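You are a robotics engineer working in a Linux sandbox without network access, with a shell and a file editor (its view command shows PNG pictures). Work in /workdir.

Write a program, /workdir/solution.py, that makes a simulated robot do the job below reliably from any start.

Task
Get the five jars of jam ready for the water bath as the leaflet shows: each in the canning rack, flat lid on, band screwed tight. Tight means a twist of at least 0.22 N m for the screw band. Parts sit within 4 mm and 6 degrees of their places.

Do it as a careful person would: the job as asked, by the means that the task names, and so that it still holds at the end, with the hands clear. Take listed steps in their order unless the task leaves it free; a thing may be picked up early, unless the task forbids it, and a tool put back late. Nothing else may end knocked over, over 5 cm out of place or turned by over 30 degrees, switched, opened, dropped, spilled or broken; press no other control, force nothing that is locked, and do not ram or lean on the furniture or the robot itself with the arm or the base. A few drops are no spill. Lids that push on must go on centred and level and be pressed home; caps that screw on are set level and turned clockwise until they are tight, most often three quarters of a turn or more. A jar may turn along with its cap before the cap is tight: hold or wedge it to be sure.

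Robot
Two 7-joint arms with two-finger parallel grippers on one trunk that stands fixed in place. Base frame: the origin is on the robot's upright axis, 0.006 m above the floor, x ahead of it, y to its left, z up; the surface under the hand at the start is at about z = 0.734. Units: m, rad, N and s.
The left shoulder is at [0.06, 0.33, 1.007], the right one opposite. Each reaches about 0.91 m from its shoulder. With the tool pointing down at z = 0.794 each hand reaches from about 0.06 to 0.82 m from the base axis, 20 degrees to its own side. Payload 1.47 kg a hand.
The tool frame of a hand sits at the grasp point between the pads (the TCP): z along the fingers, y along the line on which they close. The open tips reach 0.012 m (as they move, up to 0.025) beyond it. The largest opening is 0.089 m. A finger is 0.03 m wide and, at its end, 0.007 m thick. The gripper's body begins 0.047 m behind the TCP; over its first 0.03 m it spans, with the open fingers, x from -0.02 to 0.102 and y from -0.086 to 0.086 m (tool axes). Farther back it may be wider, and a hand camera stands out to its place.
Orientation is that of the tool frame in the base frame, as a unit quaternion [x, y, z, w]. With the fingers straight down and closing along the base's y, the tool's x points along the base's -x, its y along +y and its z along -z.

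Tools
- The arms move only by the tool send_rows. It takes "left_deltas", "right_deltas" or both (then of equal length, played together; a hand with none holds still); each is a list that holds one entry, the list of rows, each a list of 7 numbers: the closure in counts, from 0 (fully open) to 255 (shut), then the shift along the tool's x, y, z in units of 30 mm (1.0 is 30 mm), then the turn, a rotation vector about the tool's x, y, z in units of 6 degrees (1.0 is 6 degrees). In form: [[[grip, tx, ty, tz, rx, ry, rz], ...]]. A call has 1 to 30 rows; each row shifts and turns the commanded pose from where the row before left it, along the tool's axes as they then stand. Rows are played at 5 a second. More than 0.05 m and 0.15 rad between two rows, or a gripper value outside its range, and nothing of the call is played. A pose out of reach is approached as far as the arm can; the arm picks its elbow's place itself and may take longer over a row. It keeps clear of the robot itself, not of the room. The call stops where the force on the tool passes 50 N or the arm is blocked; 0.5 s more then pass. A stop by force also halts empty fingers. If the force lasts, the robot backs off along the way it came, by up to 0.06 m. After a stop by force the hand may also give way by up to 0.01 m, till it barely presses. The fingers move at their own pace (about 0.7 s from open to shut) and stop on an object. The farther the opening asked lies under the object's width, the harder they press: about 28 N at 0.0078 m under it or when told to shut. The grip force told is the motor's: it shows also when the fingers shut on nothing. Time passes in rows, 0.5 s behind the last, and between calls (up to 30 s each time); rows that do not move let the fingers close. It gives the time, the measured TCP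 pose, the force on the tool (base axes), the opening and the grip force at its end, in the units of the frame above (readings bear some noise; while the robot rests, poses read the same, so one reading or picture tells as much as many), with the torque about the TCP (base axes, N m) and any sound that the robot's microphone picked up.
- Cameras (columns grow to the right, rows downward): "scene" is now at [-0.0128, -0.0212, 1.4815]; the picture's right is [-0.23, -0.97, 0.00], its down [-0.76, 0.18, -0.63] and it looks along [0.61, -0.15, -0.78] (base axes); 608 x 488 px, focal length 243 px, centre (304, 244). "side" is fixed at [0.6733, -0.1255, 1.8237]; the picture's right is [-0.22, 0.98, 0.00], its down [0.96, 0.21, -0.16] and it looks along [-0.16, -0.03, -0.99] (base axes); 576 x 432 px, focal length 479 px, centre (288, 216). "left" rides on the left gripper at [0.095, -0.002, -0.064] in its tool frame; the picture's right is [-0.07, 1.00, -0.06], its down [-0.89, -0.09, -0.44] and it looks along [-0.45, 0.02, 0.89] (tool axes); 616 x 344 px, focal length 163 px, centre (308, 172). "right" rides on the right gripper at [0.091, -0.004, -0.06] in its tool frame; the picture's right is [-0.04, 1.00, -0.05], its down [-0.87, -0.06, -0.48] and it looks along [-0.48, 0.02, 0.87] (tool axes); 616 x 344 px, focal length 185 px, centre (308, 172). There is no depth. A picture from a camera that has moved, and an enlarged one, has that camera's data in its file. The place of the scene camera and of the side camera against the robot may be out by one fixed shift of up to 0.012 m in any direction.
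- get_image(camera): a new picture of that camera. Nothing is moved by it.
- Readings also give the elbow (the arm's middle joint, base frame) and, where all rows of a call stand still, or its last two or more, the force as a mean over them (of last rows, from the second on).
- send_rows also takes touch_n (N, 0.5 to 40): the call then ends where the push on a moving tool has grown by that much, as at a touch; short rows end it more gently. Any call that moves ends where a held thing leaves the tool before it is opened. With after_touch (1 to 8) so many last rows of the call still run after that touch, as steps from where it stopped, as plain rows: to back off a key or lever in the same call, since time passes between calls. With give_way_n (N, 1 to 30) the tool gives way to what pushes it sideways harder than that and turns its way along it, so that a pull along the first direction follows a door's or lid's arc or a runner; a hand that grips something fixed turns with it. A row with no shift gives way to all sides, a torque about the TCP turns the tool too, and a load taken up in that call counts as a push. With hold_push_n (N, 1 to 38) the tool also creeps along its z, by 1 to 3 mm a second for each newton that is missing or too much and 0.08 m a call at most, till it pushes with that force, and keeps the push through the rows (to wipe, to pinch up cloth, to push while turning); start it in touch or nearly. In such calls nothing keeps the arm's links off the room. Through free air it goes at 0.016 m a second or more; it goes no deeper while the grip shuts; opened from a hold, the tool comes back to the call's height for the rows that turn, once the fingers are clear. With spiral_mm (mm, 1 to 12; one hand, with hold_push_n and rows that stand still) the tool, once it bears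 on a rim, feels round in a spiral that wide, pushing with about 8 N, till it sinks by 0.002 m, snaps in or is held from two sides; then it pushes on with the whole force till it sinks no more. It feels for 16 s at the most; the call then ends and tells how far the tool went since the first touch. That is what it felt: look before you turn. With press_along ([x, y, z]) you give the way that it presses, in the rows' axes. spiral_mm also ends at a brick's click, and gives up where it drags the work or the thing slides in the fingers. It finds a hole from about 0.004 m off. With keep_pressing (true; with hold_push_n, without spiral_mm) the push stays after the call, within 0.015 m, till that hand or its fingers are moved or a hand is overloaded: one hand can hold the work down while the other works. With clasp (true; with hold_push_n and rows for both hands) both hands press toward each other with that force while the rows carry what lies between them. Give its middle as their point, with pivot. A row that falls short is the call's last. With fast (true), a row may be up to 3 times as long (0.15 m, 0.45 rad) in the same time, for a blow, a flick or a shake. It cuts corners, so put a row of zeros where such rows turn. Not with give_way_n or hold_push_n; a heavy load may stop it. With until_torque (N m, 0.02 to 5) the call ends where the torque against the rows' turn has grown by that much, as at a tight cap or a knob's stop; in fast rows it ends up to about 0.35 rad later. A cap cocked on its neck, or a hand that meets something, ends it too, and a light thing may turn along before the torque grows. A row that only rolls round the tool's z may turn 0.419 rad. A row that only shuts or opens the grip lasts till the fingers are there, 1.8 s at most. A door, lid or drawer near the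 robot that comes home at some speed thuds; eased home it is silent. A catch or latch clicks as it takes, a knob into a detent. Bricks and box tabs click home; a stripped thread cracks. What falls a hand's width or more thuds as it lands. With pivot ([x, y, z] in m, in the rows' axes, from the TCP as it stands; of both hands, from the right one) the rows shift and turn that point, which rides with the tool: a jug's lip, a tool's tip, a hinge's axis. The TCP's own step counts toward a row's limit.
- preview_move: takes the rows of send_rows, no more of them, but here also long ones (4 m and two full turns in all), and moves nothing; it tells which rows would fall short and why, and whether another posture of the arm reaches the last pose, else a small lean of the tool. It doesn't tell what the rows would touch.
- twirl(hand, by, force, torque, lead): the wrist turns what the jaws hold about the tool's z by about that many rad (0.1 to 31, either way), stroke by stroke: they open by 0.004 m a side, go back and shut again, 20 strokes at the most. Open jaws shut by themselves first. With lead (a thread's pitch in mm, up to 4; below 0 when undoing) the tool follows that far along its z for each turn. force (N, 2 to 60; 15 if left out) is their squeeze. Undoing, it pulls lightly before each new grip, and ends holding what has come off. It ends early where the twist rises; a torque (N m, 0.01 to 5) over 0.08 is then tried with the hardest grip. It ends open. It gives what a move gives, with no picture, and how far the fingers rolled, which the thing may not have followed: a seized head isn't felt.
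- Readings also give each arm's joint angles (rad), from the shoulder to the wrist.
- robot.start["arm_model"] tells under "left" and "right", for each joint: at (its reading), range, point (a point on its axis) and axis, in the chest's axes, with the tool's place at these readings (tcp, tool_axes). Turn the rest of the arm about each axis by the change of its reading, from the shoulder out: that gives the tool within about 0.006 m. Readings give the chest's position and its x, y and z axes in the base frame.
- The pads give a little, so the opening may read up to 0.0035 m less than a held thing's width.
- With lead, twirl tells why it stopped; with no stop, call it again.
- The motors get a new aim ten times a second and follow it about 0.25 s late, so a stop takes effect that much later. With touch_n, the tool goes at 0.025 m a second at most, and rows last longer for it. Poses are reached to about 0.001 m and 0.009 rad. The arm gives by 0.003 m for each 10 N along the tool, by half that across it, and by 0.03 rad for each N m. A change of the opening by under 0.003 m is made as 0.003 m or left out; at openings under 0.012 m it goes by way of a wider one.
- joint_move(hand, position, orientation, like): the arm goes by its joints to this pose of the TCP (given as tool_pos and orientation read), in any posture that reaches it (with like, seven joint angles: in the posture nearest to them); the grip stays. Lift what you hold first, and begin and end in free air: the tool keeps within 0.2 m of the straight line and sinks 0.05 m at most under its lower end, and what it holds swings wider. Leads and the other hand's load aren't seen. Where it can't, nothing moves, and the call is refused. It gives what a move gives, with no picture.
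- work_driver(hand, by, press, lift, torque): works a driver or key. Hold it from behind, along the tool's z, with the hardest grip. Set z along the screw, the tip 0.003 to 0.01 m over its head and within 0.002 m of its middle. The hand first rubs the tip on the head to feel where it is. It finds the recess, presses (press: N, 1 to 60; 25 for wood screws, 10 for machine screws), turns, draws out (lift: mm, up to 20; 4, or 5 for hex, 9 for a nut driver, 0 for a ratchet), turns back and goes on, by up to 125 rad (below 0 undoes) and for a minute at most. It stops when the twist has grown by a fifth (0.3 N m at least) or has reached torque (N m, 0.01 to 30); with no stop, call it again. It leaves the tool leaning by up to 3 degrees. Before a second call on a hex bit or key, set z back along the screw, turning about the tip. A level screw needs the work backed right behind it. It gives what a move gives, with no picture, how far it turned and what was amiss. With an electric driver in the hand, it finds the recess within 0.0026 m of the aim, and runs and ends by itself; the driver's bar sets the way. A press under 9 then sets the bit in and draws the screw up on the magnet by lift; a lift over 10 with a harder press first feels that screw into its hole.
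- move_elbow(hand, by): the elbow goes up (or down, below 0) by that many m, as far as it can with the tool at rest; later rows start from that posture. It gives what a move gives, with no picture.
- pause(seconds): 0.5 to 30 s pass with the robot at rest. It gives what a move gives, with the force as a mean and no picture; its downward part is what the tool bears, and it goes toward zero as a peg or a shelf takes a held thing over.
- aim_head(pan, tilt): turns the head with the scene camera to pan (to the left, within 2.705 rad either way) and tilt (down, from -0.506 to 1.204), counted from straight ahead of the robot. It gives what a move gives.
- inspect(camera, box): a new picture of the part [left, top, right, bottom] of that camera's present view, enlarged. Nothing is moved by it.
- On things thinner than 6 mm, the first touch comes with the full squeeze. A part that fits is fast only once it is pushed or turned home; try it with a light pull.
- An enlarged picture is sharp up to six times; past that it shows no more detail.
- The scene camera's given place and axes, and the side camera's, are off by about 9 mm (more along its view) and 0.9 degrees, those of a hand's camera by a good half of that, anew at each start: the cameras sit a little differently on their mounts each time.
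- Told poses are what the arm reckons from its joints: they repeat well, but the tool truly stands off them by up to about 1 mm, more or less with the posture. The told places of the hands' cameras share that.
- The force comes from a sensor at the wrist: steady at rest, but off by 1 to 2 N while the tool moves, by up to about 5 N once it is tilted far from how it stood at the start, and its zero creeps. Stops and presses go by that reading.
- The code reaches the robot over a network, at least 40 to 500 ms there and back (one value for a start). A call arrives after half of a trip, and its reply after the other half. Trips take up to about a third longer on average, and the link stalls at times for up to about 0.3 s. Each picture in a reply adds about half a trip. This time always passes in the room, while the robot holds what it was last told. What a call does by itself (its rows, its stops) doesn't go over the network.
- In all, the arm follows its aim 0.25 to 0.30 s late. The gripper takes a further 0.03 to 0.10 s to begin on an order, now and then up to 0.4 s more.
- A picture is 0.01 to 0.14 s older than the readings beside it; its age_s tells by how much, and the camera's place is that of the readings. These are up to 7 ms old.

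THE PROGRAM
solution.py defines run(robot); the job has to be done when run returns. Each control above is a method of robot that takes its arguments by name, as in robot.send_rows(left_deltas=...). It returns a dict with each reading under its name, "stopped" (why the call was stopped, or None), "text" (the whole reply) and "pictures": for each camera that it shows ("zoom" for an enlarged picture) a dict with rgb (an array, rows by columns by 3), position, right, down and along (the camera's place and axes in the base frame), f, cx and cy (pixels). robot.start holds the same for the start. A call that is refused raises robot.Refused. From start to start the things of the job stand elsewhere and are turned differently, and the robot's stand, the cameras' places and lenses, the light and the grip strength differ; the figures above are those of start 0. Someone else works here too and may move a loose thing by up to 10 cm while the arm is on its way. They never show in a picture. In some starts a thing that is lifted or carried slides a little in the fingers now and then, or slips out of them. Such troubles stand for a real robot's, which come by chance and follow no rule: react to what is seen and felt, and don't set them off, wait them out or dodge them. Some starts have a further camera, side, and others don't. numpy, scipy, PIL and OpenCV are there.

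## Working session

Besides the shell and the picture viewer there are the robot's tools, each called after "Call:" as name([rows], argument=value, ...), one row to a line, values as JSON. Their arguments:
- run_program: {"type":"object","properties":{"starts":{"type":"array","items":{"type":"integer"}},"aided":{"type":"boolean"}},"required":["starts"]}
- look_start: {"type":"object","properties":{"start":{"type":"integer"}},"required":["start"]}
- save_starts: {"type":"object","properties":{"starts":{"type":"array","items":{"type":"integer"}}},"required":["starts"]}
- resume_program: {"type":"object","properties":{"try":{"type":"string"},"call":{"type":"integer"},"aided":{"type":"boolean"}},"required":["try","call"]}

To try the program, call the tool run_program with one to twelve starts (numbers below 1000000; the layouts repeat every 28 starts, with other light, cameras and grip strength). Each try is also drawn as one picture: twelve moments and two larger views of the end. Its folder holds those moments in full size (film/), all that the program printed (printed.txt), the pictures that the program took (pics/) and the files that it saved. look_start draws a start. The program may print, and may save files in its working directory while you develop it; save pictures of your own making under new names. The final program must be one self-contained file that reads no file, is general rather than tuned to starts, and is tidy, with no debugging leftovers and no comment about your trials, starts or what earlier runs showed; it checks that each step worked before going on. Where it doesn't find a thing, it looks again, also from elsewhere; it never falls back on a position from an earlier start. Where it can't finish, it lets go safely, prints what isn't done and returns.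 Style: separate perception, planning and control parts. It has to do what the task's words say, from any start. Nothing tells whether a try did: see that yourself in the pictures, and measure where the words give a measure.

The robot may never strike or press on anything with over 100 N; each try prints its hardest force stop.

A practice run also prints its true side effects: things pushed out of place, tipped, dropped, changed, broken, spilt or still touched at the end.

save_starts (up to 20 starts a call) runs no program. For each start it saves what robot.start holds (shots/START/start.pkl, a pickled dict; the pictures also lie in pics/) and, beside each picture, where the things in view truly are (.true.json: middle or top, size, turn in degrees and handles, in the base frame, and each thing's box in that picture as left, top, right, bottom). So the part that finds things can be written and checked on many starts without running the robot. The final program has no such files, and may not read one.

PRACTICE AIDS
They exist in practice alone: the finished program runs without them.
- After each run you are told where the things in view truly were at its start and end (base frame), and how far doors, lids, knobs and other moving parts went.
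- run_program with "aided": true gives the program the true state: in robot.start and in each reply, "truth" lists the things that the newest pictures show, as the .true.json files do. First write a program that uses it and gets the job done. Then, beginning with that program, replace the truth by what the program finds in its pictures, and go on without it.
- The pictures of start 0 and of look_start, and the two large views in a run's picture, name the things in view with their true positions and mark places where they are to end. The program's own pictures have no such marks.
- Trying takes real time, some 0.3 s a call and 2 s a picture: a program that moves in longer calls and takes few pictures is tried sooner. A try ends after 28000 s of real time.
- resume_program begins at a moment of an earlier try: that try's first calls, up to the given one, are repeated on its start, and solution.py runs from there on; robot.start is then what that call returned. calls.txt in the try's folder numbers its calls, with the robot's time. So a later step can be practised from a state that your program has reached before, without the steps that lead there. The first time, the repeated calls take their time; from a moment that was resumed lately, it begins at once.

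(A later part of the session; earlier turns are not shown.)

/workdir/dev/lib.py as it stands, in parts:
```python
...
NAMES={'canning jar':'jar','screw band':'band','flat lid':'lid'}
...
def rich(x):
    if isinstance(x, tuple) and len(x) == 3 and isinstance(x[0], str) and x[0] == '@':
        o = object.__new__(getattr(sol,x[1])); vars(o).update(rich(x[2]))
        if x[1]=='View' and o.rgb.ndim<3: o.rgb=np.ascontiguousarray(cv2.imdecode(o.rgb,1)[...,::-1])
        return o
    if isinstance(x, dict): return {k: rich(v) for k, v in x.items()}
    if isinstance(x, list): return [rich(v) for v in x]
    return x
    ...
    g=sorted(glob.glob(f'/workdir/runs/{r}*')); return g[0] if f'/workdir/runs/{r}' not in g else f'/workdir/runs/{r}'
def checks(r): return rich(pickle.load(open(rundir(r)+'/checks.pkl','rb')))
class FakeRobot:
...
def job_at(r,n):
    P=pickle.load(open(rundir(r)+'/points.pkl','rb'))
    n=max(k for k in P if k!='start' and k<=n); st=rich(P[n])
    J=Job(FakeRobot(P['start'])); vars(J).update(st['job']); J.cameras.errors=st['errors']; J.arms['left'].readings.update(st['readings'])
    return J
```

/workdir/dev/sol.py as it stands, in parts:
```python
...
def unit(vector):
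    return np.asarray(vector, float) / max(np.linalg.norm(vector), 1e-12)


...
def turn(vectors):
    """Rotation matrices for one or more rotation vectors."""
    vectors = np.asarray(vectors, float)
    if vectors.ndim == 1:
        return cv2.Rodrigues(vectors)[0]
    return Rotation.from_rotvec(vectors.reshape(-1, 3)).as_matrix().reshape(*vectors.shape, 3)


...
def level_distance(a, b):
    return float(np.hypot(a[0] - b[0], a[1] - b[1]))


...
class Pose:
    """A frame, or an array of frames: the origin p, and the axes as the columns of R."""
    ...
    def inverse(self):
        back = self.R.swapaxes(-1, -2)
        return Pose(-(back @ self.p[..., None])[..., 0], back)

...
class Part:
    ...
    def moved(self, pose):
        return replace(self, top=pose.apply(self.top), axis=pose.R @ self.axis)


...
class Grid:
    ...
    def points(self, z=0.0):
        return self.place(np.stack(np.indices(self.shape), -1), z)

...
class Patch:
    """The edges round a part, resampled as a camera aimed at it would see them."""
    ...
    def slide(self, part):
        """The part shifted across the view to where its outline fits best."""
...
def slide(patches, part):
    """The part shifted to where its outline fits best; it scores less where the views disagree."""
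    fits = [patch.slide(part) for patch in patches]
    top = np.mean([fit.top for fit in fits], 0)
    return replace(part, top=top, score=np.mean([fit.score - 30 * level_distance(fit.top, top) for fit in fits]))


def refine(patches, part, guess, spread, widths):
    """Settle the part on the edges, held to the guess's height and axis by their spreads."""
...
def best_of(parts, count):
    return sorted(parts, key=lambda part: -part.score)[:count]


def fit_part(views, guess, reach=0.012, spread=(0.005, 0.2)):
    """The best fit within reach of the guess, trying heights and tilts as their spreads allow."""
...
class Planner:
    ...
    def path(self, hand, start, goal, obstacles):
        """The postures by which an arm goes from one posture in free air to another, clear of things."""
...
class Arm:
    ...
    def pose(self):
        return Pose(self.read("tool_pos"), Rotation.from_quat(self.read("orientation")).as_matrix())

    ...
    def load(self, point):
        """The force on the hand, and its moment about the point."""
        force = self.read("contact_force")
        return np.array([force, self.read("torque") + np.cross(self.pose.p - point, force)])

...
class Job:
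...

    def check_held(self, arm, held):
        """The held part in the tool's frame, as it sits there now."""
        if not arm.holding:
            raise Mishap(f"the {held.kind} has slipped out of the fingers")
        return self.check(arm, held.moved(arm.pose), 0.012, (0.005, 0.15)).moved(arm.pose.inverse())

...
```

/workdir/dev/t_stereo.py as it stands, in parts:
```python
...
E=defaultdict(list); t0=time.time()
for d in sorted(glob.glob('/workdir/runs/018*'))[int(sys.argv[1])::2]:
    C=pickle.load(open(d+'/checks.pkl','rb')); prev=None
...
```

```bash
cd /workdir/dev && cat > t_held.py <<'E'
from lib import *
out=[]
def track(view,guess,reach,spread):
    p=slide([Patch(view,guess,0.0008,reach)],guess)
    fine=[Patch(view,guess,0.0004,reach+0.005)]
    return best_of([refine(fine,q,guess,spread,[2.0,1.2]) for q in (guess,p)],1)[0]
def centred(h):
    m=h.top+h.axis*((-h.top)@h.axis+0.0)  # point of the axis nearest the TCP
    ax=unit(h.axis*[1,0,1]); return replace(h,top=h.top*[1,0,1],axis=ax)
rng=np.random.default_rng(0)
for d in sorted(glob.glob('/workdir/runs/018*'))[int(sys.argv[1])::2]:
    C=pickle.load(open(d+'/checks.pkl','rb'))
    if not C: continue
    J=job_at(d.split('/')[-1],10000)
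    def tool(v):
        e=J.cameras.errors[v.camera]; return v.pose@(J.cameras.lenses[v.camera].pose@Pose(e[:3],turn(e[3:]))).inverse()
    for i,c in enumerate(C[:-4]):
        first='pick' in c['at'] and c['args'][0]==0.015
        if not(first and all('pick' in C[i+k]['at'] and C[i+k]['args'][0]<0.01 for k in (1,2)) and 'check_held' in C[i+3]['at']): continue
        a,b,cc=rich(c),rich(C[i+1]),rich(C[i+2]); g=a['guess']
        def err(c,p):
            t=min([t for t in c['truth'] if NAMES.get(t['name'])==g.kind],key=lambda t:np.linalg.norm(t['centre']-p.middle))
            return np.r_[tool(c['view']).R.T@(p.middle-t['centre'])*1000,np.degrees(p.tilt)-t['tilt'],p.score]
        p=fit_part([a['view'],b['view']],g,*a['args'])
        p2=track(cc['view'],p,0.004,(0.0003,0.01))
        out.append((d[-7:],cc['n'],g.kind,'pick2',dict(old=err(cc,cc['part']),track=err(cc,p2),stereo=err(cc,p))))
        held=centred(p2.moved(tool(cc['view']).inverse())); k=0
        for c2 in C[i+3:i+8]:
            if 'pick' in c2['at']: break
            if 'check_held' not in c2['at']: continue
            c2=rich(c2); v=c2['view']; ex=held.moved(tool(v))
            r=dict(old=err(c2,c2['part']),carry=err(c2,ex),tight=err(c2,track(v,ex,0.004,(0.0001,0.004))),mid=err(c2,track(v,ex,0.004,(0.0003,0.01))),loose=err(c2,track(v,ex,0.004,(0.005,0.15))))
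            out.append((d[-7:],c2['n'],g.kind,'held%d'%k,r)); k+=1
pickle.dump(out,open('/tmp/held%s.pkl'%sys.argv[1],'wb'))
E
export OMP_NUM_THREADS=1; python t_held.py 0 & sleep 1; python t_held.py 1; wait; cat > /tmp/h.py <<'E'
import pickle,numpy as np
from collections import defaultdict
np.set_printoptions(precision=2,suppress=True,linewidth=200)
o=pickle.load(open('/tmp/held0.pkl','rb'))+pickle.load(open('/tmp/held1.pkl','rb'))
E=defaultdict(list)
for d,n,k,s,r in o:
    for m,e in r.items(): E[k,s,m].append(e)
for k,e in sorted(E.items()):
    if k[1]=='held2': continue
    e=np.array(e); xy=np.hypot(e[:,0],e[:,1]); print(*k,len(e),'mean',e[:,:3].mean(0).round(1),'xy',np.percentile(xy,[50,90,100]).round(1),'z',np.percentile(e[:,2],[0,50,100]).round(1),'tilt',np.percentile(abs(e[:,3]),[50,90,100]).round(1),'score',np.percentile(e[:,4],[0,10,50]))
E
python /tmp/h.py
```

```text
band held0 carry 56 mean [ 0.1 -0.   0.6] xy [0.7 1.3 2. ] z [-1.3  0.7  1.9] tilt [0.4 0.9 1.1] score [0.68 0.75 0.84]
band held0 loose 56 mean [-0.   0.1  0.8] xy [0.8 1.2 1.7] z [-0.7  1.   1.9] tilt [0.3 0.5 0.8] score [0.65 0.69 0.79]
band held0 mid 56 mean [0.2 0.1 0.6] xy [0.8 1.3 1.8] z [-1.1  0.8  1.9] tilt [0.4 0.7 1. ] score [0.65 0.68 0.79]
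band held0 old 56 mean [-0.1  0.1  0.8] xy [0.8 1.2 1.8] z [-0.7  1.   1.8] tilt [0.2 0.6 0.8] score [0.66 0.7  0.8 ]
band held0 tight 56 mean [0.2 0.1 0.6] xy [0.8 1.4 1.8] z [-1.2  0.7  2. ] tilt [0.4 0.9 1.1] score [0.65 0.68 0.79]
band held1 carry 55 mean [-0.   0.1  0.6] xy [0.6 1.5 2. ] z [-0.5  0.5  1.8] tilt [0.4 0.7 1.3] score [0.68 0.75 0.84]
band held1 loose 55 mean [-0.3  0.3  1.1] xy [0.7 1.4 1.9] z [0.  1.  2.6] tilt [0.5 0.8 1.1] score [0.59 0.61 0.69]
band held1 mid 55 mean [0.1 0.3 0.7] xy [0.8 1.4 2. ] z [-0.4  0.6  1.9] tilt [0.4 0.6 1. ] score [0.57 0.61 0.69]
band held1 old 55 mean [-0.3  0.3  1.1] xy [0.8 1.4 1.8] z [-0.1  1.   2.6] tilt [0.5 0.9 1.1] score [0.6  0.63 0.71]
band held1 tight 55 mean [0.2 0.3 0.6] xy [0.8 1.5 2.1] z [-0.5  0.5  1.8] tilt [0.4 0.7 1.3] score [0.57 0.61 0.69]
band pick2 old 56 mean [ 0.  -0.1  0.7] xy [0.7 1.5 2.2] z [-0.4  0.9  1.8] tilt [0.3 0.7 1.1] score [0.7  0.77 0.86]
band pick2 stereo 56 mean [ 0.  -0.1  0.7] xy [0.8 1.5 2.3] z [-0.8  0.7  2.1] tilt [0.4 1.1 1.3] score [0.63 0.76 0.85]
band pick2 track 56 mean [ 0.1 -0.1  0.7] xy [0.8 1.5 2.3] z [-0.8  0.7  2.1] tilt [0.3 1.  1.2] score [0.68 0.75 0.84]
jar held0 carry 60 mean [0.5 0.1 0.1] xy [0.6 1.5 2.2] z [-3.8  0.1  1.4] tilt [0.4 0.7 2.4] score [0.42 0.5  0.55]
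jar held0 loose 60 mean [0.1 0.2 0.5] xy [0.7 1.4 2. ] z [-1.2  0.6  1.5] tilt [0.4 0.7 1.4] score [0.46 0.51 0.55]
jar held0 mid 60 mean [0.5 0.2 0.2] xy [0.7 1.6 4.9] z [-3.1  0.2  1.3] tilt [0.3 0.5 2.3] score [0.4  0.5  0.55]
jar held0 old 60 mean [0.1 0.2 0.5] xy [0.7 1.5 4.2] z [-0.9  0.5  2.6] tilt [0.3 0.9 2.4] score [0.49 0.53 0.58]
jar held0 tight 60 mean [0.6 0.2 0.1] xy [0.8 1.8 5.1] z [-3.2  0.1  1.3] tilt [0.4 0.6 2.4] score [0.39 0.48 0.54]
jar held1 carry 54 mean [0.4 0.2 0. ] xy [0.9 1.7 2.5] z [-3.2  0.1  1.1] tilt [ 0.4  0.8 10.8] score [0.42 0.5  0.55]
jar held1 loose 54 mean [-0.1  0.3  0.6] xy [0.9 1.4 2.5] z [-0.7  0.5  1.5] tilt [0.3 0.6 8.9] score [0.42 0.52 0.58]
jar held1 mid 54 mean [0.4 0.2 0.2] xy [0.9 1.8 4.5] z [-2.5  0.2  1.2] tilt [ 0.3  0.7 10.9] score [0.33 0.51 0.57]
jar held1 old 54 mean [0.  0.2 0.5] xy [0.8 1.4 2.1] z [-1.1  0.5  2.7] tilt [0.3 0.6 1.5] score [0.51 0.54 0.6 ]
jar held1 tight 54 mean [0.6 0.2 0.1] xy [1.  2.  4.7] z [-2.6  0.1  1.1] tilt [ 0.4  0.7 10.8] score [0.32 0.49 0.56]
jar pick2 old 60 mean [0.3 0.1 0.5] xy [0.8 1.5 1.8] z [-0.6  0.5  1.5] tilt [0.3 0.8 3.6] score [0.45 0.53 0.58]
jar pick2 stereo 60 mean [0.4 0.1 0.4] xy [0.7 1.4 1.9] z [-0.4  0.4  1.4] tilt [0.3 0.5 1. ] score [0.57 0.6  0.65]
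jar pick2 track 60 mean [0.4 0.1 0.4] xy [0.8 1.6 2.2] z [-0.3  0.4  1.5] tilt [0.3 0.5 0.7] score [0.42 0.5  0.55]
lid held0 carry 52 mean [ 0.1 -0.   0.6] xy [0.6 1.1 1.4] z [-1.8  0.8  2.3] tilt [0.7 1.2 2.6] score [0.62 0.73 0.8 ]
lid held0 loose 52 mean [-0.9  0.1  1.8] xy [1.1 1.6 2.2] z [0.5 1.8 3.8] tilt [1.8 2.3 3.1] score [0.55 0.67 0.8 ]
lid held0 mid 52 mean [0.  0.2 0.8] xy [0.6 1.2 1.7] z [-1.4  0.9  2.4] tilt [0.6 1.2 2.2] score [0.54 0.66 0.79]
lid held0 old 52 mean [-0.5  0.2  1.7] xy [ 1.1  1.6 18.5] z [0.4 1.8 3.3] tilt [ 1.7  2.5 29.2] score [0.4  0.69 0.82]
lid held0 tight 52 mean [0.2 0.2 0.7] xy [0.6 1.3 2. ] z [-1.7  0.7  2.3] tilt [0.7 1.2 2.5] score [0.53 0.64 0.77]
lid held1 carry 52 mean [0.  0.1 0.7] xy [0.6 1.  1.4] z [-2.   0.9  2.4] tilt [0.7 1.3 1.9] score [0.62 0.73 0.8 ]
lid held1 loose 52 mean [-0.9  0.2  1.8] xy [1.1 1.8 2.3] z [-0.7  1.8  3.5] tilt [1.5 2.1 3. ] score [0.57 0.63 0.73]
lid held1 mid 52 mean [-0.   0.2  0.8] xy [0.7 1.  1.6] z [-1.6  1.1  2.6] tilt [0.8 1.3 1.7] score [0.56 0.59 0.69]
lid held1 old 52 mean [-0.8  0.2  2. ] xy [ 1.3  2.1 14.7] z [0.2 1.9 5.9] tilt [ 1.6  2.5 15.3] score [0.4  0.65 0.75]
lid held1 tight 52 mean [0.1 0.2 0.7] xy [0.8 1.1 1.5] z [-1.9  0.9  2.4] tilt [0.7 1.2 1.8] score [0.53 0.58 0.68]
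lid pick2 old 52 mean [0.3 0.2 0.6] xy [ 0.7  1.1 13.9] z [-0.7  0.7  1.7] tilt [ 0.6  0.8 24.8] score [0.36 0.72 0.82]
lid pick2 stereo 52 mean [-0.1  0.2  0.6] xy [0.7 1.1 1.3] z [-1.4  0.6  2. ] tilt [0.8 1.2 2. ] score [0.71 0.77 0.83]
lid pick2 track 52 mean [0.  0.2 0.7] xy [0.7 1.1 1.4] z [-1.3  0.7  2. ] tilt [0.7 1.1 1.9] score [0.62 0.73 0.8 ]
```

```bash
cd /workdir/dev && cat > /tmp/h.py <<'E'
import pickle,numpy as np
from collections import defaultdict
np.set_printoptions(precision=2,suppress=True,linewidth=200)
o=pickle.load(open('/tmp/held0.pkl','rb'))+pickle.load(open('/tmp/held1.pkl','rb'))
E=defaultdict(list)
for d,n,k,s,r in o:
    if s=='pick2': continue
    dd=np.linalg.norm((r['loose']-r['carry'])[:3]); E[k,s].append((dd,abs(r['loose'][3]-r['carry'][3]),r['old'][4]-r['loose'][4]))
    if dd>2.8 or r['old'][4]-r['loose'][4]>0.05 or np.hypot(*r['old'][:2])>2.6: print(d,n,k,s,'carry',r['carry'],'loose',r['loose'],'old',r['old'])
for k,e in sorted(E.items()): print(k,np.percentile(e,[50,90,98,100],axis=0).T.ravel())
E
python /tmp/h.py
```

```text
_start0 110 jar held2 carry [0.24 0.21 0.28 0.34 0.66] loose [-0.8   0.42  1.05  0.88  0.57] old [-4.5  -0.16  2.73  1.86  0.61]
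start11 105 jar held0 carry [ 0.37  0.3   0.49 -0.5   0.63] loose [ 0.11  0.64  0.7  -0.17  0.52] old [-4.15 -0.08  2.6   1.36  0.58]
start13 61 jar held2 carry [ 0.53  0.12 -0.34  0.34  0.65] loose [-0.21  0.5   0.16  0.56  0.64] old [-3.91  1.14  1.95  2.07  0.66]
start13 202 jar held0 carry [ 1.13  1.76 -3.77  2.41  0.74] loose [ 1.22  0.89 -1.19 -1.42  0.46] old [ 0.69  0.31 -0.91  0.55  0.77]
start13 205 jar held1 carry [ 0.45  2.44 -3.24 10.76  0.74] loose [-0.09  2.53 -0.22  8.85  0.42] old [-0.15  1.1  -0.4   0.29  0.7 ]
start13 209 jar held2 carry [ 0.11  2.06 -2.94 10.31  0.74] loose [ 1.82  0.49 -1.48  6.54  0.48] old [-0.45  0.65 -0.03  0.63  0.72]
start13 343 lid held2 carry [ 0.25  0.7  -1.76  0.21  0.8 ] loose [-1.49  1.09  0.61 -0.05  0.89] old [-1.58  1.09  0.69 -0.15  0.89]
_start2 417 lid held0 carry [1.08 0.07 0.44 0.91 0.77] loose [-0.66  0.44  2.62  3.14  0.73] old [-0.58  0.47  2.63  3.36  0.74]
_start6 366 lid held0 carry [ 0.7  -0.86  0.79  2.59  0.81] loose [ 0.12 -0.86  0.91  1.75  0.79] old [18.54  0.55  1.38 29.18  0.4 ]
_start6 369 lid held1 carry [ 0.75 -0.53  1.55  0.33  0.81] loose [ 0.52 -0.47  1.39 -1.09  0.79] old [ 14.3   -3.53   2.86 -15.26   0.4 ]
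start10 129 jar held0 carry [ 0.48  0.21 -0.23  0.47  0.58] loose [-0.92 -0.31  0.97  0.7   0.58] old [-3.43  0.3   1.96  2.36  0.61]
start15 277 lid held1 carry [-0.57  0.71  0.32 -0.85  0.79] loose [ 0.84 -0.08 -0.69 -0.33  0.61] old [-2.01  1.97  5.92  8.55  0.63]
_start5 129 jar held1 carry [ 0.6   0.19 -0.89  0.81  0.54] loose [ 0.29  0.43 -0.65  1.14  0.49] old [ 0.77  0.44 -0.71  0.07  0.55]
_start5 133 jar held2 carry [ 0.14 -0.09 -0.22  0.79  0.54] loose [0.06 0.11 0.01 0.67 0.53] old [ 0.35  0.14 -0.06  0.12  0.59]
_start7 210 lid held1 carry [ 0.12 -0.19  1.16 -0.33  0.82] loose [-1.48 -0.26  2.7  -1.32  0.65] old [-1.31 -0.23  2.84 -0.61  0.71]
_start9 208 lid held0 carry [ 0.12  0.33  1.38 -0.24  0.81] loose [-2.07  0.69  3.77  1.97  0.68] old [0.15 0.02 1.71 0.5  0.73]
_start9 240 lid held2 carry [0.5  0.03 0.79 0.02 0.77] loose [-0.8  -0.26  2.41 -1.9   0.65] old [-7.35  1.92  9.87  4.87  0.71]
('band', 'held0') [0.44 0.94 1.51 1.67 0.25 0.59 0.77 0.8  0.01 0.01 0.02 0.02]
('band', 'held1') [0.65 1.26 1.72 1.93 0.21 0.71 0.81 0.87 0.01 0.02 0.03 0.03]
('band', 'held2') [0.53 0.99 1.14 1.59 0.35 0.77 1.11 1.16 0.01 0.02 0.03 0.03]
('jar', 'held0') [0.64 1.54 1.91 2.72 0.15 0.42 1.02 3.82 0.02 0.03 0.05 0.32]
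('jar', 'held1') [0.71 1.68 2.18 3.06 0.2  0.52 0.82 1.91 0.02 0.03 0.06 0.28]
('jar', 'held2') [0.66 1.59 1.73 2.74 0.2  0.54 0.95 3.76 0.02 0.03 0.06 0.24]
('lid', 'held0') [1.54 2.17 2.81 3.26 1.22 1.81 2.24 2.46 0.02 0.03 0.04 0.05]
('lid', 'held1') [1.63 2.18 2.52 2.71 0.78 1.5  1.83 2.12 0.01 0.03 0.04 0.06]
('lid', 'held2') [1.63 2.29 2.73 2.97 0.88 1.67 2.04 2.68 0.   0.01 0.03 0.05]
```

```bash
cd /workdir/dev && cat > /tmp/z.py <<'E'
import sys; sys.path.insert(0,'/workdir/dev')
from lib import *
from collections import defaultdict
E=defaultdict(list)
for d in sorted(glob.glob('/workdir/runs/018*')):
    C=pickle.load(open(d+'/checks.pkl','rb')); P=pickle.load(open(d+'/points.pkl','rb'))
    for c in C:
        if 'pick' in c['at'] and c['args'][0]==0.015:
            n=max(k for k in P if k!='start' and k<=c['n']); g=rich(c['guess']); f=rich(c['part'])
            p=min(rich(P[n]['job']['loose']),key=lambda p:level_distance(p.top,g.top))
            E[g.kind].append([(p.top-f.top)[2],(g.top-f.top)[2],level_distance(p.top,f.top),np.arccos(p.axis@f.axis)*.0573,p.score/1000])
for k,e in E.items(): print(k); print(np.percentile(np.array(e)*1000,[0,5,50,95,100],axis=0).T)
E
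python /tmp/z.py; cat /workdir/runs/018_start2/printed.txt | head -20; ls /workdir/runs/018_start2 /workdir/runs/018_start2/film
```

```text
jar
[[-6.13 -3.77 -0.88  6.35  8.5 ]
 [-5.12 -4.85  0.05  4.12  4.9 ]
 [ 0.26  0.65  1.88  6.09 11.71]
 [ 0.04  0.31  0.87  4.64 28.63]
 [ 0.49  0.52  0.63  0.7   0.75]]
lid
[[-1.54 -1.23  0.32  1.89  8.  ]
 [-1.55 -1.31 -0.05  1.71  9.93]
 [ 0.12  0.4   1.8   3.19 13.91]
 [ 0.88  1.1   1.6  28.   28.51]
 [ 0.8   0.88  0.91  0.93  0.93]]
band
[[-3.83 -3.68 -1.89  4.08  4.4 ]
 [-3.77 -3.58 -2.57  4.38  4.8 ]
 [ 0.13  0.89  2.89  5.27  7.5 ]
 [ 0.18  0.42  1.48  3.77  3.96]
 [ 0.67  0.69  0.79  0.9   0.91]]
Trouble: stopped (left hand): the held thing left the tool; the commanded pose is now the measured one
Trouble: no further jar is to be found
Trouble: no further jar is to be found
Trouble: no further jar is to be found
Trouble: no further jar is to be found
Trouble: no further jar is to be found
Trouble: no further jar is to be found
Trouble: the band doesn't go over the jar's neck
Trouble: the band isn't where it should be
Not done: ring 1 lacks its jar, lid, band.
Ring 2 is ready; its band bore 0.36 N m.
Ring 3 is ready; its band bore 0.52 N m.
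Ring 4 is ready; its band bore 0.32 N m.
Ring 5 is ready; its band bore 0.53 N m.
calls 856 real 2476
/workdir/runs/018_start2:
calls.txt
checks.pkl
film
film.png
pics
points.pkl
printed.txt
solution.py
trace.txt

/workdir/runs/018_start2/film:
00_0s.png
01_50s.png
02_106s.png
03_184s.png
04_293s.png
05_449s.png
06_684s.png
07_786s.png
08_941s.png
09_1094s.png
10_1421s.png
11_1675s.png
```

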